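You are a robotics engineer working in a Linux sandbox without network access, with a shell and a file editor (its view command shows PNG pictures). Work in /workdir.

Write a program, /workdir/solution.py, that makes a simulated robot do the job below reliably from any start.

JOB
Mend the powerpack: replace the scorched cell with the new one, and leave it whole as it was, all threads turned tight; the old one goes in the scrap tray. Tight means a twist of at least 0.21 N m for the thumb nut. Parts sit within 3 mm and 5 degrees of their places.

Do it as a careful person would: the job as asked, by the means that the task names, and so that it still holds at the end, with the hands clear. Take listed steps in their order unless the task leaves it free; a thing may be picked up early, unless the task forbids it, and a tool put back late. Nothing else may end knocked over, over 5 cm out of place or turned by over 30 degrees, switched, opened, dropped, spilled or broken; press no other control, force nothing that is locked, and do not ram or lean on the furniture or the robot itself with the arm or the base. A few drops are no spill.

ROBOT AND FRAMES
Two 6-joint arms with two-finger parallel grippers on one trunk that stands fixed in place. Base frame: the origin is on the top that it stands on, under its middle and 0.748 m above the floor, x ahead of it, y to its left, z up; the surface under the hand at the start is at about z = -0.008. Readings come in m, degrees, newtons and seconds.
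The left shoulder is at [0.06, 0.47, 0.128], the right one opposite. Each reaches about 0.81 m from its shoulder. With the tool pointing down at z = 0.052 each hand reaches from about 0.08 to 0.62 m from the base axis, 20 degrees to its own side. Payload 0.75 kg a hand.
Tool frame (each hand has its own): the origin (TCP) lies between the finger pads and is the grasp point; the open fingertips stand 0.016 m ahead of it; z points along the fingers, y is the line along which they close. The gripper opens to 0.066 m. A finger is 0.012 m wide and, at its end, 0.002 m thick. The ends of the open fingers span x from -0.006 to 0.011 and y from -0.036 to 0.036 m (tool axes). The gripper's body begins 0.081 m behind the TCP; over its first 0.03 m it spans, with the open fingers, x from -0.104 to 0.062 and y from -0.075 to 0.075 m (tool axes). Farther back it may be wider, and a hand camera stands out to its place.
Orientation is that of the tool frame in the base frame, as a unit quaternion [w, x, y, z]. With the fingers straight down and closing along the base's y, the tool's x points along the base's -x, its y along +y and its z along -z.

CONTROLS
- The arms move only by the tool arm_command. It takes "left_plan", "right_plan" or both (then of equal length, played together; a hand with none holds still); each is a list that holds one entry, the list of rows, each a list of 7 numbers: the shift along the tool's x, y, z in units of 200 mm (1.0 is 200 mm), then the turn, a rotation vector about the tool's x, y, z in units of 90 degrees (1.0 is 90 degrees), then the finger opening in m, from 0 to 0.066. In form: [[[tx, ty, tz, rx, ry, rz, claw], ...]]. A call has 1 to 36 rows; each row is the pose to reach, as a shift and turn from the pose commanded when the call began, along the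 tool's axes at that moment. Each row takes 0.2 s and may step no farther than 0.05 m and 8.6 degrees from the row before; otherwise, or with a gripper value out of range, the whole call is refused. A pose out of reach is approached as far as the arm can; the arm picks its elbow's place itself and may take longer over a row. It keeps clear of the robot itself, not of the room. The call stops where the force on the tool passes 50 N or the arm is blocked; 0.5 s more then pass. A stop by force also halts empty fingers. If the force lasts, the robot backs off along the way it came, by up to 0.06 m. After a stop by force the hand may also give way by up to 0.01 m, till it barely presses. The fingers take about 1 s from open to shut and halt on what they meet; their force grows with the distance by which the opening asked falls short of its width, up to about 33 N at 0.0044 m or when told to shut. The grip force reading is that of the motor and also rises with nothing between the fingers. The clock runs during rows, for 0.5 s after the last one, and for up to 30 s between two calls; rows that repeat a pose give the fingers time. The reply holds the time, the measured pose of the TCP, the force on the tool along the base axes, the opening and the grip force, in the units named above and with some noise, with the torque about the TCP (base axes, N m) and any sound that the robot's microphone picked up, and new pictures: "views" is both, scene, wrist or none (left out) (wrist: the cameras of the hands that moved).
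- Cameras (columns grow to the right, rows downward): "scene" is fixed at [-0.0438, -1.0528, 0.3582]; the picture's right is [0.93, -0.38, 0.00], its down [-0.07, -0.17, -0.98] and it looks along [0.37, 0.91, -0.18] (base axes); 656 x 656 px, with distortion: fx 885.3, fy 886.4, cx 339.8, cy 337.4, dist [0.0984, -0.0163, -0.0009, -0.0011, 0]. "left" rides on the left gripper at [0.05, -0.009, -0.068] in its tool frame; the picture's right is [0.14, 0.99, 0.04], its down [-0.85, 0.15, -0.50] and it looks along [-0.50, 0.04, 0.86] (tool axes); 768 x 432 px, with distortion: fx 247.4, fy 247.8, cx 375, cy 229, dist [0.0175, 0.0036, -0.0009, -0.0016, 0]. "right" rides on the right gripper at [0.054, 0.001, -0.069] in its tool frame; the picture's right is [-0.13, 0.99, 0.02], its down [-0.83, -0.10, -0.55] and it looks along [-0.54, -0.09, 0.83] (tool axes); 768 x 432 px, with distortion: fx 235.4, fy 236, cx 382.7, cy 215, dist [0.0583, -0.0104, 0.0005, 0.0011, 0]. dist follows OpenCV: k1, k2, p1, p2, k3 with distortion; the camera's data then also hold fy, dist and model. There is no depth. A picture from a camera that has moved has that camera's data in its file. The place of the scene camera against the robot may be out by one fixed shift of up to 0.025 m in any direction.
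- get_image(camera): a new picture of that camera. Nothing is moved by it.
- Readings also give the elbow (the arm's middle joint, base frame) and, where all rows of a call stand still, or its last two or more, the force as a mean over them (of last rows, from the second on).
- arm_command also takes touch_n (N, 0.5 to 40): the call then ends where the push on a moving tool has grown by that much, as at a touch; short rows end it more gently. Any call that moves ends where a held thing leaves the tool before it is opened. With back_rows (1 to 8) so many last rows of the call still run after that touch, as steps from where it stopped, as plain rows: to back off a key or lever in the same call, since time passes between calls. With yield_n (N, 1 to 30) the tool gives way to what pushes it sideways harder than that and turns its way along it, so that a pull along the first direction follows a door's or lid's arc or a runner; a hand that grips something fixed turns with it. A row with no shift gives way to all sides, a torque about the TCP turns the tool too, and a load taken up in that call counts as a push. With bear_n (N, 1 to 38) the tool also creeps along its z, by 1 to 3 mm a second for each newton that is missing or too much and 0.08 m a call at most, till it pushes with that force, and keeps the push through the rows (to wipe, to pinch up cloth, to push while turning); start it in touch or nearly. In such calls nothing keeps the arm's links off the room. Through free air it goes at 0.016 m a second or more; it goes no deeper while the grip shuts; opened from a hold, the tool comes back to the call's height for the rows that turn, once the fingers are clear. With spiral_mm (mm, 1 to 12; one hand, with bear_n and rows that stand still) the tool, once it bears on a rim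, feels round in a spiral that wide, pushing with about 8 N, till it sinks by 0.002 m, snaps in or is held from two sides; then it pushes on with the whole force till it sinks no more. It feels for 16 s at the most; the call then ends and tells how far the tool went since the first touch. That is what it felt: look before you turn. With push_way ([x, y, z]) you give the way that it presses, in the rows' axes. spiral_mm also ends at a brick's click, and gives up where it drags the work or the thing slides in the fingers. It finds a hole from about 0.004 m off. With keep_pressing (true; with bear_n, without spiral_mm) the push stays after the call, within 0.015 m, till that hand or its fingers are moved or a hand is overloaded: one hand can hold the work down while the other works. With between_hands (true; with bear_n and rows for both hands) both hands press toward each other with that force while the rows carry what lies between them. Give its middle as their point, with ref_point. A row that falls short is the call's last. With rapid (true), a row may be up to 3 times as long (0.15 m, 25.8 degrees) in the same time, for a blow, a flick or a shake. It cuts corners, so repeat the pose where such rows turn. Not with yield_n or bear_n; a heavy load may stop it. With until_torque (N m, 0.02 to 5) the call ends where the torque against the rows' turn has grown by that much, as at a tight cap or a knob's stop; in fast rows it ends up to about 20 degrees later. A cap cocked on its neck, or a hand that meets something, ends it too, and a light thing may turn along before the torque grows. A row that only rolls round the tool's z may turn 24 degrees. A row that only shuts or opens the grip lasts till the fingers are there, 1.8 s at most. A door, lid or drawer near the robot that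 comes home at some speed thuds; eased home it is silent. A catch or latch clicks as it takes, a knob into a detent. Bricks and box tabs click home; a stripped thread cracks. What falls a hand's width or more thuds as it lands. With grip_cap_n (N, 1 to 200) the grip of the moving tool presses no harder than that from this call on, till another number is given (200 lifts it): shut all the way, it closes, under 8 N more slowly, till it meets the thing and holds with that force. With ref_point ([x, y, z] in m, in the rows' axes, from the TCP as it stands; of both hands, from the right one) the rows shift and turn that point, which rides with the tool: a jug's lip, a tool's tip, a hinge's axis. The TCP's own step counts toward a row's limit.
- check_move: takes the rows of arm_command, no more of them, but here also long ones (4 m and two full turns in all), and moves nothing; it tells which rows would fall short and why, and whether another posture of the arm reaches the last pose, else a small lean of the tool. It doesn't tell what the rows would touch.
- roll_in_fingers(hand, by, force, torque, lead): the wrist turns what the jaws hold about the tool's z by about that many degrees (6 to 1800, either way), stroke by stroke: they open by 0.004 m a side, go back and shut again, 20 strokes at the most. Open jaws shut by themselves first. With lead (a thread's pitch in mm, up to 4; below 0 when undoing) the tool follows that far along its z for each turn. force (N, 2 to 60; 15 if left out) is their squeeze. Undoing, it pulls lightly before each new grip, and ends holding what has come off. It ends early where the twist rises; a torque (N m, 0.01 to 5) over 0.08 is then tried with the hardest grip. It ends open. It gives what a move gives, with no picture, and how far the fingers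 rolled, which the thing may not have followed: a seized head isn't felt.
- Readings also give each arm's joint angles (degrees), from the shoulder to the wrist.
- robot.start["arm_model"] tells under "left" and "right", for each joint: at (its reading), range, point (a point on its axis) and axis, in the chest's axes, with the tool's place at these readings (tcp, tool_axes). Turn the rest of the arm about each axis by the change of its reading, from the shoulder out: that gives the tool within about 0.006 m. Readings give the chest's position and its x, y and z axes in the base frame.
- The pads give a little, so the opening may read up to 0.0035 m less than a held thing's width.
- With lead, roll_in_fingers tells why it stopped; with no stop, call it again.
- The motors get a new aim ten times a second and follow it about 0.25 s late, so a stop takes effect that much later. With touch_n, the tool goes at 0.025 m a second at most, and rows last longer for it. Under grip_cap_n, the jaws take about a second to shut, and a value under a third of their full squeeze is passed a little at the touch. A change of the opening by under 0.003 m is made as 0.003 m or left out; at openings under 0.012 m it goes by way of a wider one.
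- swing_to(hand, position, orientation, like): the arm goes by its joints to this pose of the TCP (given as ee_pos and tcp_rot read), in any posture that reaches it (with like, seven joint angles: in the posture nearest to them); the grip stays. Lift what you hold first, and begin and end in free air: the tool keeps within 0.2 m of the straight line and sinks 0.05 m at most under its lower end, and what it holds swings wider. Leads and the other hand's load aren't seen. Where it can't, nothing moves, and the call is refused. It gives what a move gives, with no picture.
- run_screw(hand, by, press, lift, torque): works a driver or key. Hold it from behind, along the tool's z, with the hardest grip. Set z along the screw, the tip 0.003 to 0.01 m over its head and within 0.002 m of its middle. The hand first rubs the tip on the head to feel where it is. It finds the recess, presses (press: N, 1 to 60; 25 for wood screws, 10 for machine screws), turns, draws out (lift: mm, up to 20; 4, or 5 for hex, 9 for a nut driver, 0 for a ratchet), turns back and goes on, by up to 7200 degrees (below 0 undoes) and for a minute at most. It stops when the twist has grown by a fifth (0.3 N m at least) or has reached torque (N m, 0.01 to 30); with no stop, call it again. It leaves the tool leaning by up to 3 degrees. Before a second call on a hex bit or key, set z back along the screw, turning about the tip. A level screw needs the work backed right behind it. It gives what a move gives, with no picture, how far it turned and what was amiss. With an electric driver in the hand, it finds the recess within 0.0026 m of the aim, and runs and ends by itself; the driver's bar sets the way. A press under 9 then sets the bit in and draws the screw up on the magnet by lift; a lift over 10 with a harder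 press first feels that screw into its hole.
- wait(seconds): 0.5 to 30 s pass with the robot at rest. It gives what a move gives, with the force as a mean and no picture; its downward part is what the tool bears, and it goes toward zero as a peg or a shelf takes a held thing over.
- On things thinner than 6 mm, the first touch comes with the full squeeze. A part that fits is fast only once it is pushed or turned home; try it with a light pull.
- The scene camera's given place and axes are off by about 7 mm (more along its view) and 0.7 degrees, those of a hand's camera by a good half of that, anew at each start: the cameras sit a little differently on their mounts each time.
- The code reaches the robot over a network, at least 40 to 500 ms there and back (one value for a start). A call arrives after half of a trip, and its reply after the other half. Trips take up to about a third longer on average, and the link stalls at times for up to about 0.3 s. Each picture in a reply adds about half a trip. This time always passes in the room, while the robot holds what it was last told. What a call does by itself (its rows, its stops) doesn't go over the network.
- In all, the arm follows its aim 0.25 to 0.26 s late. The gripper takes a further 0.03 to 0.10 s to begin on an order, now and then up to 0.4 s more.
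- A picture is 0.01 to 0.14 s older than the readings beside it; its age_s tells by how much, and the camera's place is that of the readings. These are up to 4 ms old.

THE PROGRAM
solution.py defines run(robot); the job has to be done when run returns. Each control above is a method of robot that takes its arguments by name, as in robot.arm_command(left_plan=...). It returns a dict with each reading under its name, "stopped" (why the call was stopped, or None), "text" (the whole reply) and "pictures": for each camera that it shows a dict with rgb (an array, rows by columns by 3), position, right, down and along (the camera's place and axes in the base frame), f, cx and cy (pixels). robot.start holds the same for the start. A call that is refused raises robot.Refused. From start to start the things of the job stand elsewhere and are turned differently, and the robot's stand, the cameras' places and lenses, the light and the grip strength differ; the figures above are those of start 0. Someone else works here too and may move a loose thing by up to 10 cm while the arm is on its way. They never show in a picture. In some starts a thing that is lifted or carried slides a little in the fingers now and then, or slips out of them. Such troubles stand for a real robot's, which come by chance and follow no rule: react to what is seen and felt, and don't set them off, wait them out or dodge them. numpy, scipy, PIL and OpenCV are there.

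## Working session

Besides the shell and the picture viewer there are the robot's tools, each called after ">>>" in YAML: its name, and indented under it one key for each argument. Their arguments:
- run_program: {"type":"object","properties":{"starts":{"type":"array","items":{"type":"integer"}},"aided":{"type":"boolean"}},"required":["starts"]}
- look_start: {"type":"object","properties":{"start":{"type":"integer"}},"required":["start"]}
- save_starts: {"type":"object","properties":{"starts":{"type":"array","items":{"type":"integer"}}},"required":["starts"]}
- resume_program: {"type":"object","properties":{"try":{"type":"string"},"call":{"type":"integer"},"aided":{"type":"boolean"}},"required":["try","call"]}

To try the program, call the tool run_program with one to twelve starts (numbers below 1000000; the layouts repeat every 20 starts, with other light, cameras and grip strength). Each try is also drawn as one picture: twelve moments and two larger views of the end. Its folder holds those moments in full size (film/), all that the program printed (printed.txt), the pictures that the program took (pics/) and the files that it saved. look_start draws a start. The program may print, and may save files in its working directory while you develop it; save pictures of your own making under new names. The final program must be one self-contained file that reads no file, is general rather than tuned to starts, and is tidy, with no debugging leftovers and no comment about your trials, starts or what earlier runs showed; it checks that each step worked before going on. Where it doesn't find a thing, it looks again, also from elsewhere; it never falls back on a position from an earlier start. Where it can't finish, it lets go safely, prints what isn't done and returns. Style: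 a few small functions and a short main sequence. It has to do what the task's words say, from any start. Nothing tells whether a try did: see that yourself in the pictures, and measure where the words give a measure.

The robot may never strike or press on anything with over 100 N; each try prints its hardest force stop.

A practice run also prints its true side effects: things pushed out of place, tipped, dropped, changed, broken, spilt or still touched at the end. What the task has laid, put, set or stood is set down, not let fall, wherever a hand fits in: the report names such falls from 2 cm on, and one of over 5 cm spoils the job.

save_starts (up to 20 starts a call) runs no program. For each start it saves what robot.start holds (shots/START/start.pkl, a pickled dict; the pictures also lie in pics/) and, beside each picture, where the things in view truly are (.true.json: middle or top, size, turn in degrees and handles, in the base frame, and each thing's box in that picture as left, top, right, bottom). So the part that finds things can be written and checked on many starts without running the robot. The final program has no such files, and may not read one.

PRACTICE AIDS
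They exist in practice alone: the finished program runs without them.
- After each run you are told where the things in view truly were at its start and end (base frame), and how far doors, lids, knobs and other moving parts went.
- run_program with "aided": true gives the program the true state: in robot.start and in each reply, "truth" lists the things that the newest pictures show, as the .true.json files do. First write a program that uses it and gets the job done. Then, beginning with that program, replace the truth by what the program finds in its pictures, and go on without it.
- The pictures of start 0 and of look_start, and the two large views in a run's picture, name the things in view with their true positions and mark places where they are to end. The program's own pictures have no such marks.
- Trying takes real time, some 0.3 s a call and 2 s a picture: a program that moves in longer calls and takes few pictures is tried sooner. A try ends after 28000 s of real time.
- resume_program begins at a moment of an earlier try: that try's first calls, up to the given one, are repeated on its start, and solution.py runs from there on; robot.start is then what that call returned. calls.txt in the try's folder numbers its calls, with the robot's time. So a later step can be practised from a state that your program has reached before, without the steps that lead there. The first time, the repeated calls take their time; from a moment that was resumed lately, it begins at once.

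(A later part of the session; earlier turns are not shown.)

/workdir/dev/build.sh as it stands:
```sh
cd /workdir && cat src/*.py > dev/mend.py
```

```bash
cd /workdir; sh dev/build.sh; wc dev/mend.py; awk 'length>120' dev/mend.py | wc -l; sed -n 1,420p dev/mend.py
```

```text
 1811 11215 85374 dev/mend.py
0
"""Mend the powerpack: strip it down, swap the scorched cell and build it up again.

Things are found by fitting edge models to the hand cameras' pictures. Each arm
is first calibrated on the pack, as its readings are some degrees off.
Poses are 4x4 matrices in metres; shapes are given in millimetres.
"""
from collections import namedtuple
from copy import copy
from functools import lru_cache
from itertools import product

import cv2
import numpy as np
from numpy.linalg import inv, norm
from scipy.ndimage import distance_transform_edt, grey_opening, map_coordinates
from scipy.optimize import least_squares
from scipy.spatial import ConvexHull
from scipy.spatial.transform import Rotation

MM = 0.001
DEG = np.pi / 180
OPEN = 0.066
VOXEL = 0.01
AXES = np.arange(-0.15, 0.8, VOXEL), np.arange(-0.63, 0.72, VOXEL), np.arange(0, 0.5, VOXEL)
CHANCE = np.random.default_rng(0)


class Trouble(Exception):
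    """A step did not work out."""


class Stopped(Trouble):
    """A motion was cut short."""


# ---------------------------------------------------------------- geometry

def pose(place=(0, 0, 0), turn=(0, 0, 0)):
    T = np.eye(4)
    T[:3, :3] = cv2.Rodrigues(np.array(turn, float))[0]
    T[:3, 3] = place
    return T


def flat(x=0.0, y=0.0, z=0.0, yaw=0.0):
    return pose((x, y, z), (0, 0, yaw))


def down(place, yaw=0.0, lean=0.0):
    """A hand that points down, its camera facing along yaw, leaning that way."""
    return flat(*place, yaw) @ pose(turn=(0, np.pi - lean, 0))


def twist(T):
    return np.r_[T[:3, 3], Rotation.from_matrix(T[:3, :3]).as_rotvec()]


def carry(T, points):
    return np.asarray(points) @ T[:3, :3].T + T[:3, 3]


def lattice(*axes):
    return np.stack(np.meshgrid(*axes, indexing="ij"), -1).reshape(-1, len(axes))


def voxel(points):
    return (points - [axis[0] for axis in AXES]) / VOXEL


def unit(v):
    return v / np.maximum(norm(v, axis=-1, keepdims=True), 1e-12)


def wrap(angle, period=2 * np.pi):
    return (angle + period / 2) % period - period / 2


def yaw_of(T):
    return np.arctan2(T[1, 0], T[0, 0])


def tilt_of(T):
    return np.arccos(np.clip(T[2, 2], -1, 1))


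def level(T, z=None):
    return flat(T[0, 3], T[1, 3], T[2, 3] if z is None else z, yaw_of(T))


def apart(A, B):
    return norm(A[:2, 3] - B[:2, 3])


def gap_between(A, B):
    """The shift and turn from A to B in base axes."""
    return np.r_[B[:3, 3] - A[:3, 3], Rotation.from_matrix(B[:3, :3] @ A[:3, :3].T).as_rotvec()]


def stride(A, B):
    """How far two poses lie apart on the table, a turn counting as at the end of the pack."""
    return norm(gap_between(A, B) * (1, 1, 0, 0, 0, 0.1))


def between(A, B, share):
    step = twist(inv(A) @ B) * share
    return A @ pose(step[:3], step[3:])


# ---------------------------------------------------------------- shapes

def ring(radius, x=0.0, y=0.0, corners=24):
    a = (np.arange(corners) + 0.5) * 2 * np.pi / corners
    return np.c_[x + radius * np.cos(a), y + radius * np.sin(a)]


def rect(length, width, x=0.0, y=0.0):
    return np.array([(1, 1), (-1, 1), (-1, -1), (1, -1)]) * (length / 2, width / 2) + (x, y)


def prism(outline, foot, top, rounding=0.0, creases=False):
    """A convex solid: its planes, and its edges (ends, both faces' normals, crease flag, radius)."""
    n = len(outline)
    low, high = (np.c_[outline, np.full(n, z)] * MM for z in (foot, top))
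    up = np.tile((0, 0, 1.0), (n, 1))
    side = unit(np.cross(np.roll(low, -1, 0) - low, up))
    planes = np.r_[np.c_[side, (side * low).sum(1)], [(0, 0, 1, top * MM), (0, 0, -1, -foot * MM)]]
    planes[:, 3] -= 0.3 * rounding * MM
    flag, radius = np.full(n, creases), np.full(n, rounding * MM)
    return planes, np.r_[np.c_[high, np.roll(high, -1, 0), up, side, flag, radius],
                         np.c_[low, np.roll(low, -1, 0), -up, side, flag, radius],
                         np.c_[low, high, side, np.roll(side, 1, 0), flag & (n <= 8), radius * (n == 4)]]


def mark(outline, z, facing=1.0):
    """An outline on a face, such as the rim of a hole."""
    points = np.c_[outline, np.full(len(outline), z)] * MM
    normal = np.tile((0, 0, facing), (len(outline), 1))
    return None, np.c_[points, np.roll(points, -1, 0), normal, normal, np.tile((1, 0), (len(outline), 1))]


def hull(points):
    """A convex solid whose edges are not looked for."""
    points = np.array(points) * MM
    planes = np.unique(ConvexHull(points).equations.round(7), axis=0)
    return planes * (1, 1, 1, -1), np.c_[points, points, np.zeros((len(points), 8))]


def fingers(gap):
    """The fingers' bulk, with the outline of their tips as the hand's camera sees it."""
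    bulk = ([(11, -1, 15.5), (-1, -1, 15.5), (11.5, 2.5, 15.5), (-1, 2.5, 15.5), (20, 20, -25),
             (20, 2.5, -25), (-32, 7, -75), (-32, 45, -75), (20, 45, -75), (20, 7, -75)],
            [(20, 6, -22), (20, 22, -22), (27, 42, -36), (27, 8, -36), (30, 48, -75), (30, 7, -75),
             (-8, 48, -75), (-8, 10, -22)])
    lines = (((8.9, 0, 14.3), (-1.1, 0, 14.3)), ((-1.1, 0, 14.3), (-14.6, 3.6, -25)),
             ((8.9, 1.1, 14.3), (13.5, 10.7, -8)))
    both = [lambda p, side=side: (np.array(p) + (0, gap / 2 / MM, 0)) * (1, side, 1) for side in (1, -1)]
    edges = [np.r_[put(line).ravel() * MM, 1, 0, 0, 1, 0, 0, 1, 0] for put in both for line in lines]
    return [hull(put(points)) for put in both for points in bulk], [(None, np.array(edges))]


def holes(z):
    return [mark(ring(3.4, x), z) for x in STUDS]


def moved(pieces, x=0.0, z=0.0):
    shift = np.array([x, 0, z]) * MM
    return [(None if planes is None else np.c_[planes[:, :3], planes[:, 3] + planes[:, :3] @ shift],
             edges + np.r_[shift, shift, np.zeros(8)]) for planes, edges in pieces]


ENDS = (1, -1)
STUDS = (88.0, -88.0)
STUD_TOP = 129.5
SEATS = (np.arange(6) - 2.5) * 25
SHAPES = {
    "base": [prism(rect(220, 72), 0, 10, 0.7)] + [prism(ring(2.45, x), 10, 129.2) for x in STUDS]
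            + [prism(ring(11.3, x), 10, 28) for x in SEATS],
    "bar": [prism(rect(196, 36), 0, 8, 0.6, True), mark(rect(140, 8.1), 8)] + holes(8),
    "pad": [prism(rect(196, 36), 0, 10, 0.6, True)] + holes(10),
    "board": [prism(rect(196, 40), 0, 3, 1.3)] + [prism(ring(7, x), 3, 13, 0, True) for x in STUDS] + holes(13)
             + [prism(rect(16, 30, 55 * e), 3, 12.2, 0.4, True) for e in ENDS]
             + [prism(rect(14, 22, 20 * e), 3, 10.1, 0.3) for e in ENDS],
    "hood": [prism(rect(212, 56), 0, 99, 0.7, True)] + holes(99),
    "handle": [prism(rect(85, 24), 22.4, 34, 3.1)] + [prism(rect(11.6, 24, 48.4 * e), 0, 34, 3) for e in ENDS]
              + [prism(rect(50, 24, 79 * e), 0, 8, 1.2) for e in ENDS] + holes(8),
    "nut": [prism(ring(14.5, corners=8), 4, 17, 0, True), prism(ring(7.4), 0, 4, 0, True), mark(ring(3.2), 17)],
    "cell": [prism(ring(9), 0.5, 63, 0.7), mark(ring(7.25), 64), mark(ring(3.8), 64.8)],
    "stud": [prism(ring(2.9), 0, 11.8)],
    "tray": [(None, prism(rect(135, 96), 0, 29)[1])]
            + [hull(lattice(xs, ys, (0, 29)) * (e, e, 1))
               for e in ENDS for xs, ys in (((64, 67), (-48, 48)), ((-67, 67), (45, 48)))],
    "mast": [prism(ring(48), -10, 50), prism(ring(30), 50, 120)]
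            + [prism(rect(100, 70, 65 - 0.8 * z), z, z + 50) for z in range(120, 450, 50)],
    "arm's foot": [prism(rect(320, 215, -50), -10, 15), prism(ring(75), 15, 80), prism(ring(50), 80, 300)],
}
SHAPES["old cell"] = SHAPES["cell"]
ON_PACK = dict(SHAPES, nut=[prism(ring(13.9), 4, 17), mark(ring(3.2), 17)])

# A thing is pinched at a height, the fingers first opening wider by the clearance.
# It may be pinched at several places along it, and a plate also edgewise, at another height.
# The board is too thin for a firm hold, so it is taken by a component, the fingers keeping within its edges.
Pinch = namedtuple("Pinch", "height clearance symmetry places edge widest", defaults=(1, (0,), 0, np.inf))
PINCHES = {
    "bar": Pinch(8.5, 16, 1, (0, 32, -32, 65, -65), 4), "pad": Pinch(10, 16, 1, (0, 32, -32, 65, -65), 5),
    "board": Pinch(11, 11, 1, (-20, 20, -55, 55), 5.5, 37), "handle": Pinch(23, 18, 1, (0, 23, -23, 48, -48), 28),
    "hood": Pinch(76, 14, 1, (0, 20, -20, 40, -40)), "pack": Pinch(90, 14), "nut": Pinch(10.5, 9, 8),
    "cell": Pinch(44, 14, 18, (0, -12, -24)), "old cell": Pinch(44, 14, 18, (0, -12, -24)),
}


class Body:
    """A rigid thing: convex solids and edges, a pose, a size factor and its home (x, z) on the pack."""

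    support = 0.35  # the share of its edges that a picture has to show
    floor = -1.0  # the height of the table under it
    ground = None  # the map of the places where it can get to
    free = 0.0  # how far a nut is sure to turn before it bears
    astray = False  # whether it has left the place where it was last seen or put

    def __init__(self, kind, T=np.eye(4), size=1.0, pieces=None, home=None):
        self.kind, self.T, self.size, self.home = kind, T, size, home
        self.shape(pieces or SHAPES[kind])

    def shape(self, pieces):
        self.pieces = pieces
        self.solids = [planes for planes, _ in pieces if planes is not None]
        self.boxes = [(edges[:, :3].min(0), edges[:, :3].max(0)) for planes, edges in pieces if planes is not None]
        self.edges = np.vstack([edges for _, edges in pieces])

    def filling(self, counts=(7, 2, 3), margin=-6 * MM):
        """A lattice that fills its bounding box, in its own frame."""
        corners = self.edges[:, :3]
        return lattice(*map(np.linspace, corners.min(0) - margin, corners.max(0) + margin, counts))

    def core(self):
        """Points inside it, in its own frame; only the handle fills little of its bounding box."""
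        if self.kind != "handle":
            return self.filling()
        points = self.filling((15, 2, 3))
        return points[self.distance(self.world(points)) < 3.5 * MM]

    def may_lie_at(self, points):
        return np.ones(len(points), bool) if self.ground is None else sample(self.ground, voxel(points)[:, 1::-1]) > 0

    @property
    def pinch(self):
        return PINCHES[self.kind]

    @property
    def middle(self):
        return self.world(self.filling().mean(0))

    def foot(self, T):
        """The height of its lowest point at that pose."""
        return carry(T, self.edges[:, :3] * self.size)[:, 2].min()

    def extent(self, hold):
        """From where to where it reaches between the fingertips of a hand that holds it so."""
        points = lattice([3 * MM], np.arange(-0.04, 0.04, 0.1 * MM), np.arange(-4, 15) * MM)
        return np.quantile(points[self.distance(carry(self.T @ hold, points)) == 0, 1], (0, 1))

    def likelihood(self, others):
        """Things sink neither into the table nor into each other, and only a nut is as likely overturned as not."""
        sunk = max(self.floor - 4 * MM - self.foot(self.T), 0)
        points = self.world(self.core())
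        inside = sum((other.distance(points) == 0).mean() for other in others) + 1 - self.may_lie_at(points).mean()
        socket = 0.34 * (self.kind == "cell" and tilt_of(self.T) < 10 * DEG)
        return np.exp(-sunk / 0.03 - 2 * max(inside - socket, 0) - 0.1 * tilt_of(self.T) * (self.kind != "nut"))

    def tumbles(self, T):
        """The pose rolled over in steps, and lying squarely on the table; the nut also faces all ways."""
        centre = pose(self.filling().mean(0) * self.size)
        turns = np.radians(lattice((0, 90, 180, 270), range(0, 180, 22) if self.kind == "nut" else [0]))
        lying = [level(T @ centre) @ flat(yaw=yaw) @ pose(turn=(roll, 0, 0)) @ inv(centre) for roll, yaw in turns]
        rolled = [T @ centre @ pose(turn=(roll * DEG, 0, 0)) @ inv(centre) for roll in range(0, 360, 30)]
        return rolled + [flat(z=self.floor - self.foot(guess)) @ guess for guess in lying]

    def patches(self):
        """Kinds of colour, each with the points that show it."""
        return [(self.kind, self.core())]

    def local(self, points):
        return carry(inv(self.T), points) / self.size

    def world(self, points):
        return carry(self.T, np.asarray(points) * self.size)

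    def distance(self, points):
        """How near each point comes to the boxes round its pieces."""
        points = self.local(points)
        return self.size * np.min([norm(points - points.clip(*box), axis=-1) for box in self.boxes], axis=0)

    def hides(self, eye, points):
        """Which of the points lie behind this body as seen from the eye."""
        eye = self.local(eye)
        rays = self.local(points) - eye
        hidden = np.zeros(len(points), bool)
        for planes in self.solids:
            slope = rays @ planes[:, :3].T + 1e-15
            meets = (planes[:, 3] - 0.3 * MM - planes[:, :3] @ eye) / slope
            hidden |= np.where(slope < 0, meets, 0).max(1) < np.where(slope > 0, meets, 1).min(1)
        return hidden

    def outline(self, eye, spacing):
        """Points and directions, in its own frame, along the edges that face the eye."""
        eye, edges = self.local(eye), self.edges
        sight, one, two = eye - edges[:, :3], edges[:, 6:9], edges[:, 9:12]
        facing = sum((sight * normal).sum(1) > 0 for normal in (one, two))
        rim = unit(np.cross(sight, edges[:, 3:6] - edges[:, :3]))
        outward = unit(np.where(facing[:, None] == 1, rim * (rim * (one + two)).sum(1, keepdims=True), one + two))
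        ends = edges[:, :6] + np.tile(edges[:, 13:] * (outward - one - two), 2)
        first, last = np.hsplit(ends[(facing == 1) | (facing * edges[:, 12] > 0)], 2)
        lengths = norm(unit(first - eye) - unit(last - eye), axis=1)
        starts = np.r_[0, np.cumsum(lengths)]
        along = np.arange(spacing / 2, starts[-1], spacing)
        k = np.searchsorted(starts, along) - 1
        spans = last[k] - first[k]
        return first[k] + spans * ((along - starts[k]) / lengths[k])[:, None], unit(spans)


class Pack(Body):
    """The base together with the parts that sit on it at present."""

    def __init__(self):
        super().__init__("pack", pieces=SHAPES["base"])
        self.cells = [Body("cell", home=(x, 10)) for x in SEATS]
        self.layers = [Body(kind, home=(0, z))
                       for kind, z in (("bar", 75), ("pad", 83), ("board", 93), ("hood", 10), ("handle", 109))]
        self.nuts = [Body("nut", home=(x, 117)) for x in STUDS]
        self.stack(self.cells + self.layers + self.nuts)

    def stack(self, parts):
        self.parts, self.support = parts, 0.52 if self.layers[0] in parts else 0.42
        self.shape(SHAPES["base"] + [piece for part in parts for piece in moved(ON_PACK[part.kind], *part.home)])

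    def patches(self):
        covers = [k for k, part in enumerate(self.parts) if part in self.layers[:4]]
        return [(part.kind, part.filling() + np.insert(part.home, 1, 0) * MM) for part in self.parts[covers[-1]:]] \
            if covers else [("base", Body("base", pieces=SHAPES["base"][:1]).filling())]

    def seat(self, part):
        x, z = np.array(part.home) * MM * self.size
        return self.T @ flat(x, 0, z)

    def seats(self, part):
        """Whether the part lies in its seat; a nut may ride on the top of its stud."""
        gap = gap_between(self.seat(part), part.T)
        in_line = part.pinch.symmetry > 1 or abs(wrap(gap[5], np.pi)) < 4 * DEG
        low = gap[2] < (12 if part in self.nuts else 5) * MM
        return in_line and low and norm(gap[:2]) < 5 * MM and tilt_of(part.T) < 12 * DEG


# ---------------------------------------------------------------- vision

STANDING = np.array([20 * MM, 20 * MM, 3 * MM, 0.5 * DEG, 0.5 * DEG, 20 * DEG])
UNCALIBRATED = np.repeat([20 * MM, 6 * DEG], 3)
TUMBLED = np.repeat([20 * MM, 20 * DEG], 3)

COLOURS = {  # hue and its spread in degrees, least saturation, range of brightness against the table
    "hood": (18, 25, 0.35, 0.2, 9), "tray": (0, 30, 0.35, 0.3, 9),
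    "bar": (355, 25, 0.3, 0.3, 9), "pad": (52, 25, 0.3, 0.3, 9), "board": (222, 30, 0.4, 0.3, 9),
    "cell": (155, 35, 0.25, 0.15, 1.2), "old cell": (22, 24, 0.12, 0, 0.7), "handle": (0, 180, 0, 0, 0.6),
    "base": (0, 180, 0, 0, 0.7), "nut": (0, 180, 0, 0.7, 9),
}


class View:
    """One picture with its camera's pose, the table's colour in it and the bodies that block its sight."""

    def __init__(self, picture, T=None):
        self.picture, self.T, self.table, self.blinds = picture, T, None, []
        self.known = np.zeros(picture["rgb"].shape[:2], np.uint8)
        self.dist = np.array(picture.get("dist", np.zeros(5)), float)
        self.focal = np.array([picture["f"], picture.get("fy", picture["f"])])
        self.centre = np.array([picture["cx"], picture["cy"]])

    @property
    def eye(self):
        return self.T[:3, 3]

    @property
    @lru_cache(6)
    def rgb(self):
        return cv2.GaussianBlur(self.picture["rgb"].astype(np.float32), (0, 0), 0.7)

    def project(self, points):
        seen = (points - self.eye) @ self.T[:3, :3]
        depth = np.maximum(seen[..., 2], 1e-4)
        x, y = seen[..., 0] / depth, seen[..., 1] / depth
        k1, k2, p1, p2, _ = self.dist
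        r = np.minimum(x * x + y * y, 3.5)
        grow = 1 + k1 * r + k2 * r * r + 2 * np.clip(p1 * y + p2 * x, -0.1, 0.1)
        return np.stack([x * grow + p2 * r, y * grow + p1 * r], -1) * self.focal + self.centre

    def read(self, image, points):
        return sample(image, self.project(points))

    def shows(self, points, bodies=()):
        pixels = self.project(points)
        shown = ((pixels > 4) & (pixels < np.array(self.known.shape[::-1]) - 5)).all(-1)
        for body in self.blinds + list(bodies):
            shown[shown] = ~body.hides(self.eye, points[shown])
        return shown

    def account_for(self, bodies):
        """Mark the edges that belong to these bodies, so that they count little toward another."""
        self.known[:] = 0
        for body in bodies:
            points = body.world(body.outline(self.eye, 3 / self.focal[0])[0])
            for pixel in self.project(points[self.shows(points, bodies)]).round().astype(int):
                cv2.circle(self.known, pixel.tolist(), 3, 1, -1)

    def edges_near(self, body, others, reach):
        """The body's edge points in sight, their normals, and the places and strengths of edges along these."""
        points, ways = body.outline(self.eye, 3 / self.focal[0])
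        shown = self.shows(body.world(points), [body, *others])
        points, ways = points[shown], ways[shown]
        pixels = self.project(body.world(points))
        tangent = unit(self.project(body.world(points + 1e-4 * ways)) - pixels)
        normal = tangent[:, ::-1] * (1, -1)
```

```bash
cd /workdir; sed -n 420,900p dev/mend.py
```

```text
        normal = tangent[:, ::-1] * (1, -1)
        steps = np.arange(-reach - 2, reach + 3.0)
        grid = pixels[:, None] + steps[:, None] * normal[:, None]
        profile = sum(sample(self.rgb, grid + k * tangent[:, None]) for k in (-1.5, 0, 1.5)) / 3
        slope = norm(profile[:, 2:] - profile[:, :-2], axis=2)
        contrast = norm(np.log((profile[:, 3:-1] + 30) / (profile[:, 1:-3] + 30)), axis=2)
        a, b, c = slope[:, :-2], slope[:, 1:-1], slope[:, 2:]
        peak = (b > a) & (b >= c)
        offsets = steps[2:-2] + np.where(peak, (a - c) / np.minimum(a - 2 * b + c, -1e-6) / 2, 0)
        strengths = peak * np.clip(5 * contrast - 0.2, 0, 1) * (1 - 0.7 * sample(self.known, grid[:, 2:-2]))
        return points, normal, (pixels * normal).sum(1)[:, None] + offsets, strengths

    def pulls(self, body, spread, points, normal, places, strengths):
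        """A row for each edge point: how it moves with the body's pose, its miss and its weight."""
        nudged = body.world(points) + 1e-5 * np.r_[np.zeros((1, 3)), body.T[:3, :3].T][:, None]
        across = (self.project(nudged) * normal).sum(-1)
        slopes, misses = (across[1:] - across[0]).T / 1e-5, places - across[0][:, None]
        weights = strengths * np.exp(-(misses / spread) ** 2 / 2)
        best = np.arange(len(points)), weights.argmax(1)
        return np.c_[np.c_[slopes, np.cross(points * body.size, slopes), misses[best]] / (2 * spread), weights[best]]

    @property
    @lru_cache(4)
    def bare(self):
        """The mask of the bare table top."""
        tint = np.log((cv2.GaussianBlur(self.rgb, (0, 0), 0.8) + 5) / (self.table + 5))
        alike = (tint.std(2) < 0.045) & (tint.mean(2) > -0.8)
        return cv2.morphologyEx(alike.astype(np.float32), cv2.MORPH_OPEN, np.ones((5, 5)))

    @lru_cache(12)
    def coloured(self, kind):
        hue, spread, saturation, darkest, brightest = COLOURS[kind]
        hsv = cv2.cvtColor(self.rgb, cv2.COLOR_RGB2HSV)
        brightness = np.cbrt(((self.rgb + 5) / (self.table + 5)).prod(2))
        mask = ((np.abs(wrap(hsv[..., 0] - hue, 360)) <= spread) & (hsv[..., 1] >= saturation)
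                & (brightness > darkest) & (brightness < brightest))
        return np.pad((mask * (1 - self.bare))[1:-1, 1:-1], 1)

    def colour_share(self, body, others=()):
        """How much of the body shows its colours; a body that is mostly hidden gets little."""
        shares = []
        for kind, points in body.patches():
            shown = self.shows(body.world(points), others)
            hits = self.read(self.coloured(kind), body.world(points))
            shares.append(hits[shown].sum() / max(shown.sum(), len(shown) / 2))
        return np.mean(shares)

    def probes(self, body):
        """Groups of the body's points, each with the mask on which it should lie."""
        groups = [(self.coloured(kind), points) for kind, points in body.patches()]
        groups += [(1 - self.bare, body.core()),
                   ((1 - groups[0][0] + 2 * self.bare) / 3, body.filling((5, 2, 2), 6 * MM))]
        return [(cv2.GaussianBlur(mask, (0, 0), 2) + 0.02, points) for mask, points in groups]


def fit(views, body, others, slack):
    """Draw the body's edges onto the pictures'; returns the share of them that found support."""
    first, prior = body.T, np.diag(slack ** -2.0)
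    for reach in (9, 5, 3, 2):
        edges = [view.edges_near(body, others, reach) for view in views]
        for spread in reach * np.array([0.6, 0.5, 0.4, 0.35]):
            pulls = np.vstack([view.pulls(body, spread, *near) for view, near in zip(views, edges)])
            sums = pulls[:, :6].T @ (pulls[:, :7] * pulls[:, 7:])
            step = np.linalg.solve(sums[:, :6] + prior, sums[:, 6] - prior @ twist(inv(first) @ body.T))
            body.T = body.T @ pose(step[:3], step[3:])
    return pulls[:, 7].sum() / (len(pulls) + 4 * len(views)) * (len(pulls) >= 10)


def wrong_way_up(views, cell):
    """Whether a sound cell's pose has its ends mixed up: its foot is green like its sleeve, its cap is not."""
    doubt = 0.0
    for view, end in product(views, ENDS):
        points = cell.world(np.insert(ring(3), 2, 32 + 32 * end, axis=1) * MM)
        facing = max(end * unit(view.eye - points[0]) @ cell.T[:3, 2] - 0.2, 0)
        doubt += end * facing * view.shows(points) @ (view.read(view.coloured("cell"), points) - 0.5)
    return doubt > 0


def match(views, body, guesses, others, slack, by_colour=False, strict=True):
    """Fit from each guess and move the body to the best outcome. Returns its score, 0 if none will do."""
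    outcomes = [(0.0, body.T)]
    for k, guess in enumerate(guesses):
        body.T = guess
        edges = fit(views, body, others, slack) + 0.02 * (k == 0)
        if edges > body.support * strict and not (by_colour and body.kind == "cell" and wrong_way_up(views, body)):
            if by_colour:
                colours = max(view.colour_share(body, others) for view in views)
                edges *= colours ** 0.3 * (colours > 0.25) * body.likelihood(others)
            outcomes.append((edges, body.T))
    score, body.T = max(outcomes, key=lambda outcome: outcome[0])
    return score


def climb(trials, score, strides):
    """Improve the best of the trials by ever shorter random steps; returns them with their scores."""
    trials = trials[np.argsort(-score(trials))[:400]]
    scores = score(trials)
    for share in np.geomspace(1, 0.05, 40):
        tried = trials + CHANCE.normal(size=trials.shape) * strides * share
        new = score(tried)
        trials[new > scores], scores = tried[new > scores], np.maximum(new, scores)
    return trials, scores


def search(views, body, others, radius, slack):
    """The likeliest poses near the body's last place: trial poses climb onto its colours."""
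    centre, tumbled = body.filling().mean(0), slack is TUMBLED
    probes = {view: view.probes(body) for view in views}

    def score(trials):
        turns = Rotation.from_euler("xyz", trials[:, 3:]).inv().as_matrix() * body.size
        return sum(np.prod([sample(mask, view.project((points - centre) @ turns + trials[:, None, :3])).mean(1)
                            for mask, points in probes[view]], axis=0) for view in views)

    span = np.arange(-radius, radius, 0.01)
    heights = np.arange(0, 0.13, 0.018) if tumbled else np.linspace(-0.7, 0.7, 3) * slack[2]
    seeds = lattice(span, span, heights) + body.middle
    seeds = seeds[body.may_lie_at(seeds)]
    seeds = seeds[sum(view.shows(seeds) * view.read(probes[view][0][0], seeds) for view in views) > 0.4 * len(views)]
    angles = CHANCE.uniform(0, 7, (1600, 3)) * (tumbled, 0, 1) + (tilt_of(body.T), 0, 0)
    trials = np.c_[CHANCE.choice(np.r_[seeds, [body.middle]], 1600), angles]
    trials, scores = climb(trials, score, (0.015, 0.015, 0.01 * tumbled, 0.5 * tumbled, 0.15 * tumbled, 0.4))
    found = []
    while len(found) < 3 and scores.max() > 0.02:
        best = trials[scores.argmax()]
        scores[norm(trials[:, :3] - best[:3], axis=1) < 0.025] = 0
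        if body.may_lie_at(best[None, :3]) and all(other.distance(best[:3]) > MM for other in others):
            found.append(pose(best[:3], Rotation.from_euler("xyz", best[3:]).as_rotvec()) @ pose(-centre * body.size))
    return found


def find(views, body, others=(), radius=0.15, slack=STANDING, hints=()):
    """Seek the body at its last place and round it, then round the best outcome; returns the score."""
    last, vary = body.T, body.tumbles if slack is TUMBLED else around
    for view in views:
        view.account_for(others)
    places = [last, *hints, *search(views, body, others, radius, slack)]
    scores = [0, match(views, body, [guess for T in places for guess in vary(T)], others, slack, True, strict=False)]
    reach = 0.8 * body.edges[:, 0].max()  # long edges say nothing of the place along them
    while scores[-1] > scores[-2] + 0.03:
        nudges = [flat(x) for x in np.arange(-reach, reach, 6 * MM)]
        nudges += [pose(*np.split(step, 2)) for step in CHANCE.normal(size=(12, 6)) * slack / 4]
        guesses = vary(body.T) + [body.T @ nudge for nudge in nudges]
        scores.append(match(views, body, guesses, others, slack, True, strict=False))
    score = match(views, body, [body.T], others, slack, True)
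    body.T = body.T @ flat(yaw=np.pi * (body.T[:3, 0] @ last[:3, 0] < 0)) if score else last
    return score


def find_tumbled(views, body, others, radius, hints):
    """Seek a part that may stand as it did or lie in any other way."""
    standing, lying = copy(body), copy(body)
    standing.T = level(body.T, body.floor)
    lying.T = standing.T @ pose((0, 0, body.edges[:, 1].max() * body.size), (np.pi / 2, 0, 0))
    find(views, standing, others, radius)
    hints = [standing.T, *search(views, lying, others, radius, STANDING), *hints]
    return find(views, body, others, radius, TUMBLED, hints)


def sample(image, pixels):
    grid = np.resize(np.clip(pixels, -9, 9999).astype(np.float32), (pixels.size // 200 + 1, 100, 2))
    values = cv2.remap(image, grid, None, cv2.INTER_LINEAR, borderMode=cv2.BORDER_REPLICATE)
    return np.resize(values, pixels.shape[:-1] + image.shape[2:])


def camera_pose(picture):
    axes = np.array([picture["right"], picture["down"], picture["along"]], float).T
    return pose(picture["position"], Rotation.from_matrix(axes).as_rotvec())


def around(T, spread=4 * MM):
    """The pose and four neighbours of it, as first guesses."""
    return [T] + [T @ flat(x * spread, y * spread) for x, y in product(ENDS, ENDS)]


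# ---------------------------------------------------------------- arms

JOINTS = [0, 1, 3, 4, 5, 6]
SHOULDER, ROLL = np.eye(6)[[1, 5]]
NEAR, REACH = 0.25, 0.585  # of the wrist from the shoulder; any nearer, and the elbow swings out behind the table
PRESS = 1.35 * DEG
STIFFNESS = 200.0  # of the shoulder and the elbow, in N m a radian
PAYLOAD = 7.0
SHAKE = np.array([0.7, 0.0, -1.2, 1.2, 1.5, 1.4]) * DEG


class Arm:
    """One arm: its kinematics, its calibration and its motions, in true poses."""

    def __init__(self, robot, side, lean):
        self.robot, self.side, self.lean, start = robot, side, lean, robot.start
        model, chest = start["arm_model"][side], np.array(start["chest position"])
        self.zero = np.radians(model["at"])[JOINTS]
        self.limits = np.radians(model["range"])[JOINTS]
        self.limits[4, 0] = 8 * DEG  # the wrist cannot pass through its stretched pose
        self.points = np.array(model["point"])[JOINTS] + chest
        self.axes = unit(np.array(model["axis"])[JOINTS])
        self.tool = pose(model["tcp"] + chest, Rotation.from_matrix(np.array(model["tool_axes"]).T).as_rotvec())
        self.points[5], self.axes[5] = self.tool[:3, 3], self.tool[:3, 2] * np.sign(self.axes[5] @ self.tool[:3, 2])
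        self.shoulder = self.points[1]
        self.inward = -np.sign(self.shoulder[1])
        self.errors, self.table_colour = np.zeros(15), None
        self.mount = inv(self.read_pose(start)) @ camera_pose(start["pictures"][side])
        self.claw, self.span, self.load, self.grip = OPEN, 0.0, None, None
        self.note(start)
        self.aim = self.q

    def forward(self, q):
        """The tool's pose as the motors read it, and its Jacobian."""
        T, axes, points = np.eye(4), [], []
        for axis, point, angle in zip(self.axes, self.points, q - self.zero):
            axes.append(T[:3, :3] @ axis)
            points.append(carry(T, point))
            hinge = pose(turn=axis * angle)
            hinge[:3, 3] = point - hinge[:3, :3] @ point
            T = T @ hinge
        T = T @ self.tool
        return T, np.c_[np.cross(axes, T[:3, 3] - points), axes].T

    def true(self, q):
        return pose(self.errors[6:9]) @ self.forward(q + self.errors[:6])[0]

    def camera(self, q):
        return self.true(q) @ pose(self.errors[9:12], self.errors[12:15]) @ self.mount

    def bearing(self, place):
        return np.arctan2(place[1] - self.shoulder[1], place[0] - self.shoulder[0])

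    def out(self, turn, radius, z):
        """The place at that radius from the shoulder, turned from ahead toward the other arm."""
        return np.r_[self.shoulder[:2] + radius * np.array([np.cos(turn), self.inward * np.sin(turn)]), z]

    @property
    def parked(self):
        return down(self.out(0, 0.25, 0.3))

    def wrist(self, T):
        """The way from the shoulder to the wrist."""
        return carry(T, (0, 0, -0.2)) - self.shoulder

    def within(self, T, z, radius=REACH):
        """The pose at that height, with the wrist drawn in to the radius, or as the arm's length demands."""
        T = flat(z=z - T[2, 3]) @ T
        wrist = self.wrist(T)
        span = max(NEAR, min(norm(wrist[:2]), radius, np.sqrt(REACH ** 2 - wrist[2] ** 2)))
        return flat(*(unit(wrist[:2]) * span - wrist[:2])) @ T

    def aloft(self, T, z, radius=REACH):
        """The joints for the pose at that height and within that radius, leaning less if need be; or None."""
        options = (T @ pose(turn=share * np.cross((0, 0, 1), -T[2, :3])) for share in (0, 0.3, 0.6, 1))
        solutions = (self.joints(self.within(option, z, radius), 0) for option in options)
        return next((q for q in solutions if q is not None), None)

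    def joints(self, T, margin=2 * DEG):
        """The joint readings that put the hand truly at T, or None."""
        goal, bearing = pose(-self.errors[6:9]) @ T, self.bearing(T[:3, 3])
        roll = wrap(bearing - np.arctan2(-T[0, 1], T[1, 1]))
        q = np.array([self.inward * bearing, 0.3, 1.2, 0, 1.5, self.inward * roll])
        for _ in range(16):
            now, jacobian = self.forward(q)
            miss = gap_between(now, goal)
            if np.abs(miss).max() < 1e-5:
                q -= self.errors[:6]
                return q if (np.abs(q - self.limits.mean(1)) < np.ptp(self.limits, axis=1) / 2 - margin).all() else None
            step = np.linalg.solve(jacobian.T @ jacobian + 1e-7 * np.eye(6), jacobian.T @ miss)
            q += step * min(1, 0.6 / np.abs(step).max())
        return None

    def reaches(self, T):
        """Whether the hand gets to T with the joints well off their stops and the forearm clear of the mast."""
        q = self.joints(T, 8 * DEG)
        return q is not None and (q[0] < 92.5 * DEG or norm(self.wrist(T)[:2]) < 0.45)

    def solve(self, T):
        q = self.joints(T)
        if q is None:
            raise Trouble(f"the {self.side} hand cannot reach {T[:3, 3].round(3)}")
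        return q

    def read_pose(self, reply):
        w, x, y, z = reply[self.side + "_tcp_rot"]
        return pose(reply[self.side + "_ee_pos"], Rotation.from_quat([x, y, z, w]).as_rotvec())

    def note(self, reply):
        """Take in the readings; the tool's place sharpens the coarse joint angles."""
        q = np.radians(reply[self.side + "_joint angles"])[JOINTS]
        now, jacobian = self.forward(q)
        trust = np.repeat([10.0, 1.2], 3)
        self.q = q + np.linalg.lstsq(np.r_[jacobian * trust[:, None], np.eye(6)],
                                     np.r_[gap_between(now, self.read_pose(reply)) * trust, np.zeros(6)], rcond=None)[0]
        self.reply, self.gap = reply, reply[self.side + "_finger_gap"]

    @property
    def hand(self):
        return self.true(self.q)

    def play(self, aims, claws=None, **options):
        """Command the joint aims, one a row."""
        claws = np.clip(claws or [self.claw] * len(aims), 0, OPEN).tolist()
        self.claw = claws[-1]
        for first in range(0, len(aims), 36):
            batch, origin = aims[first:first + 36], inv(self.forward(self.aim)[0])
            steps = [twist(origin @ self.forward(q)[0]) / np.repeat([0.2, np.pi / 2], 3) for q in batch]
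            plan = [[step.tolist() + [claw] for step, claw in zip(steps, claws[first:])]]
            self.note(self.robot.arm_command(**{self.side + "_plan": plan}, **options))
            self.aim = batch[-1]
            why = self.reply["stopped"] or "out of reach" * ("out of reach" in self.reply["text"])
            if why:
                self.anchor()
                raise Stopped(why)

    def anchor(self):
        """Command the present pose in absolute terms, since rows only give steps."""
        self.aim, T = self.q, self.forward(self.q)[0]
        x, y, z, w = Rotation.from_matrix(T[:3, :3]).as_quat().tolist()
        self.note(self.robot.swing_to(hand=self.side, position=T[:3, 3].tolist(), orientation=[w, x, y, z],
                                      like=list(self.reply[self.side + "_joint angles"])))

    def set_claw(self, opening):
        self.play([self.poised()] * 3, [self.claw, opening, opening])

    def holds(self):
        """Whether the fingers are shut on something as wide as the span that they went for."""
        return self.claw == 0 and abs(self.gap + MM - self.span) < min(3.5 * MM, self.span / 2)

    def lead(self, q, ways=0.0):
        """How far the aims lie off joints that move these ways, by their sag and their friction."""
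        radius = norm(self.forward(q)[0][:2, 3] - self.shoulder[:2])
        return np.radians(np.array([0, 0.33 - 3.5 * radius, -0.5, 0.06, 0.1, 0])
                          + np.array([0.13, 0.3 + 1.65 * radius, 0.5, 0.15, 0.25, 0.1]) * ways)

    def poised(self):
        """The aim that leaves every joint in the middle of its friction."""
        return self.q + self.lead(self.q)

    def steady(self, bear=0.0):
        """The present aim, but for the shoulder: it bears down by a share of its friction."""
        return self.aim + SHOULDER * (self.q + self.lead(self.q, bear) - self.aim)

    def rests(self):
        """Whether something bears the hand up."""
        return self.aim[1] - self.steady(1)[1] > 0.75 * DEG

    def follow(self, path, pace=0.03):
        """Go along joint waypoints, easing in and out; pace is about the metres a row."""
        path = np.vstack([np.linspace(a, b, 8) for a, b in zip([self.q, *path], path)])
        steps = np.array([self.forward(a)[1] @ (b - a) for a, b in zip(path, path[1:])])
        marks = np.r_[0, np.cumsum(np.maximum(norm(steps[:, :3], axis=1), 0.32 * norm(steps[:, 3:], axis=1)) + 1e-9)]
        speeds = []
        while sum(speeds) < marks[-1]:
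            speeds.insert(len(speeds) // 2, min(pace, 0.003 * (len(speeds) + 1)))
        along = np.cumsum(speeds) / sum(speeds) * marks[-1]
        lead, last, aims = np.clip(self.aim - self.q, self.lead(self.q, -1), self.lead(self.q, 1)), self.q, []
        for q in np.array([np.interp(along, marks, column) for column in path.T]).T:
            lead = lead + (self.lead(q, np.sign(q - last)) - lead) * np.minimum(0.6, np.abs(q - last) / (0.4 * DEG))
            aims.append(q + lead)
            last = q
        self.play(aims + aims[-1:])

    def slide(self, T):
        """Go slowly and in a straight line."""
        count = int(norm(self.hand[:3, 3] - T[:3, 3]) / 0.02) + 1
        self.follow([self.solve(between(self.hand, T, k / count)) for k in range(1, count + 1)], 0.008)

    def haul(self, T):
        """Drag a heavy thing to T, bearing part of its weight; the aim runs ahead by what the hand falls short."""
        ahead = np.zeros(6)
        for _ in range(4):
            shares = np.linspace(0, 1, int(stride(self.hand, T) / 0.007) + 3)
            path = [self.solve(between(self.hand, T, share)) for share in shares]
            ways = np.sign(path[-1] - path[0])
            self.play([q + self.lead(q, ways) + PAYLOAD * self.forward(q)[1][2] / STIFFNESS + ahead for q in path])
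            if stride(self.hand, T) < 0.004:
                return
            miss = np.clip(gap_between(self.hand, T), *np.outer(ENDS[::-1], (0.012, 0.012, 0, 0, 0, 0.1)))
            ahead += np.linalg.solve(self.forward(self.q)[1], miss)

    def look(self):
        view = View(self.robot.get_image(camera=self.side)["pictures"][self.side])
        view.q, view.gap = self.q, self.gap
        if self.load:
            self.load.T = self.hand @ self.grip
        return self.place(view)

    def place(self, view):
        """Give the view its pose by the present calibration."""
        view.T, view.table = self.camera(view.q), self.table_colour
        view.blinds = [Body("fingers", self.true(view.q), pieces=fingers(view.gap)[0])]
        return view

    def hover(self, goal, height):
        """The goal's joints with only the shoulder raised."""
        return self.solve(goal) - SHOULDER * height / norm(goal[:2, 3] - self.shoulder[:2])

    def landing(self, goal, point):
        """The joints at which the shoulder alone brings the hand's point to its goal's height."""
        q = self.q.copy()
        for _ in range(3):
            now = carry(self.true(q), point)
            q[1] += (now[2] - carry(goal, point)[2]) / norm(now[:2] - self.shoulder[:2])
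        return q

    def settle(self, goal, point=(0, 0, 0), tolerance=0.5 * MM, tries=6):
        """Shake the sticky joints into place, so that lowering the shoulder alone leads to the goal."""
        target, lead, middle = self.solve(goal), self.lead(self.q), self.poised()
        for done in range(tries):
            q = self.landing(goal, point)
            now, jacobian = self.true(q), self.forward(q + self.errors[:6])[1]
            jacobian[:3] += np.cross(jacobian[3:].T, now[:3, :3] @ point).T
            miss = gap_between(now @ pose(point), goal @ pose(point))
            if norm(miss[3:5]) > 0.9 * DEG and done < tries - 3 or norm(miss[:2]) > 3 * MM:
                wanted, moving = target, SHAKE != 0
            else:
                wanted = q + np.r_[0, 0, 0, np.linalg.solve(jacobian[[0, 1, 5], 3:], miss[[0, 1, 5]])]
                moving = np.abs(wanted - q) * (0, 0, 0, 0.2, 0.2, 0.1) > tolerance
            if not moving.any():
                return
            middle = np.where(moving, wanted + lead, middle)
            self.play([middle + moving * SHAKE * (-1) ** k * (1 - k / 9) for k in range(10)])
            lead += moving * 0.3 * (wanted - self.q)

    def dip(self, goal, point=(0, 0, 0), press=-0.5 * DEG):
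        """Lower the shoulder alone to the goal's height, or till the hand rests; press is an angle beyond."""
        start = self.steady()
        end = self.steady(1) + self.landing(goal, point) - self.q + press * SHOULDER
        for _ in range(4):
            self.play([*np.linspace(start, end, int(abs(end[1] - start[1]) / (0.4 * DEG)) + 2), end])
            missing = self.landing(goal, point) - self.q
            if missing[1] < 0.1 * DEG or self.rests():
                return
            start, end = end, end + missing


# ---------------------------------------------------------------- calibration

DOUBTS = np.r_[np.array([2, 1, 1.5, 3, 3, 3]) * DEG, np.array([3, 3, 3, 1.2, 0.5, 0.5]) * MM, [0.3 * DEG] * 3,
               0.1, 0.1, 0.01, 0.5, 0.05]


def place_camera(arm, views):
    """Place the camera on the hand by the outline of the fingers in its pictures."""
    views, outline, outcomes = [View(view.picture, arm.mount) for view in views], fingers(views[0].gap)[1], []
    for shift in MM * lattice(range(-6, 7, 4), range(-6, 7, 4), range(-14, 15, 7)):
        tips = Body("fingers", pose(arm.mount[:3, :3] @ shift), pieces=outline)
        outcomes.append((fit(views, tips, (), np.repeat([4 * MM, 0.11 * DEG], 3)), tips.T))
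    arm.mount = inv(max(outcomes, key=lambda outcome: outcome[0])[1]) @ arm.mount


def table_colour(views):
    """The colour of the table top, which is bluish."""
    ground = lattice(np.arange(0.2, 0.44, 0.01), np.arange(-0.55, 0.55, 0.01), [0])
    colours = np.vstack([view.read(view.rgb, ground)[view.shows(ground)] for view in views])
    blueness = (colours[:, 2] + 5) / (colours[:, 0] + 5)
    return np.median(colours[blueness > np.quantile(blueness, 0.25)], axis=0)


def adjust(arm, pack, sightings, measure):
    """Choose the arm's errors so that its sightings agree; with measure, the pack's place and size too."""
    first, middle = level(pack.T, 0), flat(z=0.1)
    doubts = DOUBTS[:20 if measure else 15]

    def misses(x):
        arm.errors, found = x[:15], [x / doubts]
        if measure:
            pack.T, pack.size = first @ flat(*x[15:19]), 1 + x[19]
        for q, seen in sightings:
            seen = flat(*seen[:3, 3] * (pack.size - 1)) @ seen @ middle
            noise = np.repeat([0.5 * MM, 0.25 * DEG], 3) * max(norm(seen[:3, 3]) / 0.25, 1) ** 2
            found.append(twist(inv(pack.T @ middle) @ arm.camera(q) @ seen) / noise)
        return np.concatenate(found)

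    left = misses(least_squares(misses, 0 * doubts, x_scale=doubts, loss="soft_l1", f_scale=2).x)
    return norm(left[len(doubts):].reshape(-1, 6), axis=1)


def calibrate(arm, pack, views, measure, afresh=False):
    """Calibrate the arm on those views that show the pack, leaving out the ones that disagree."""
    found = []
    for view in map(arm.place, views):
        ghost = copy(pack)
        if afresh:
```

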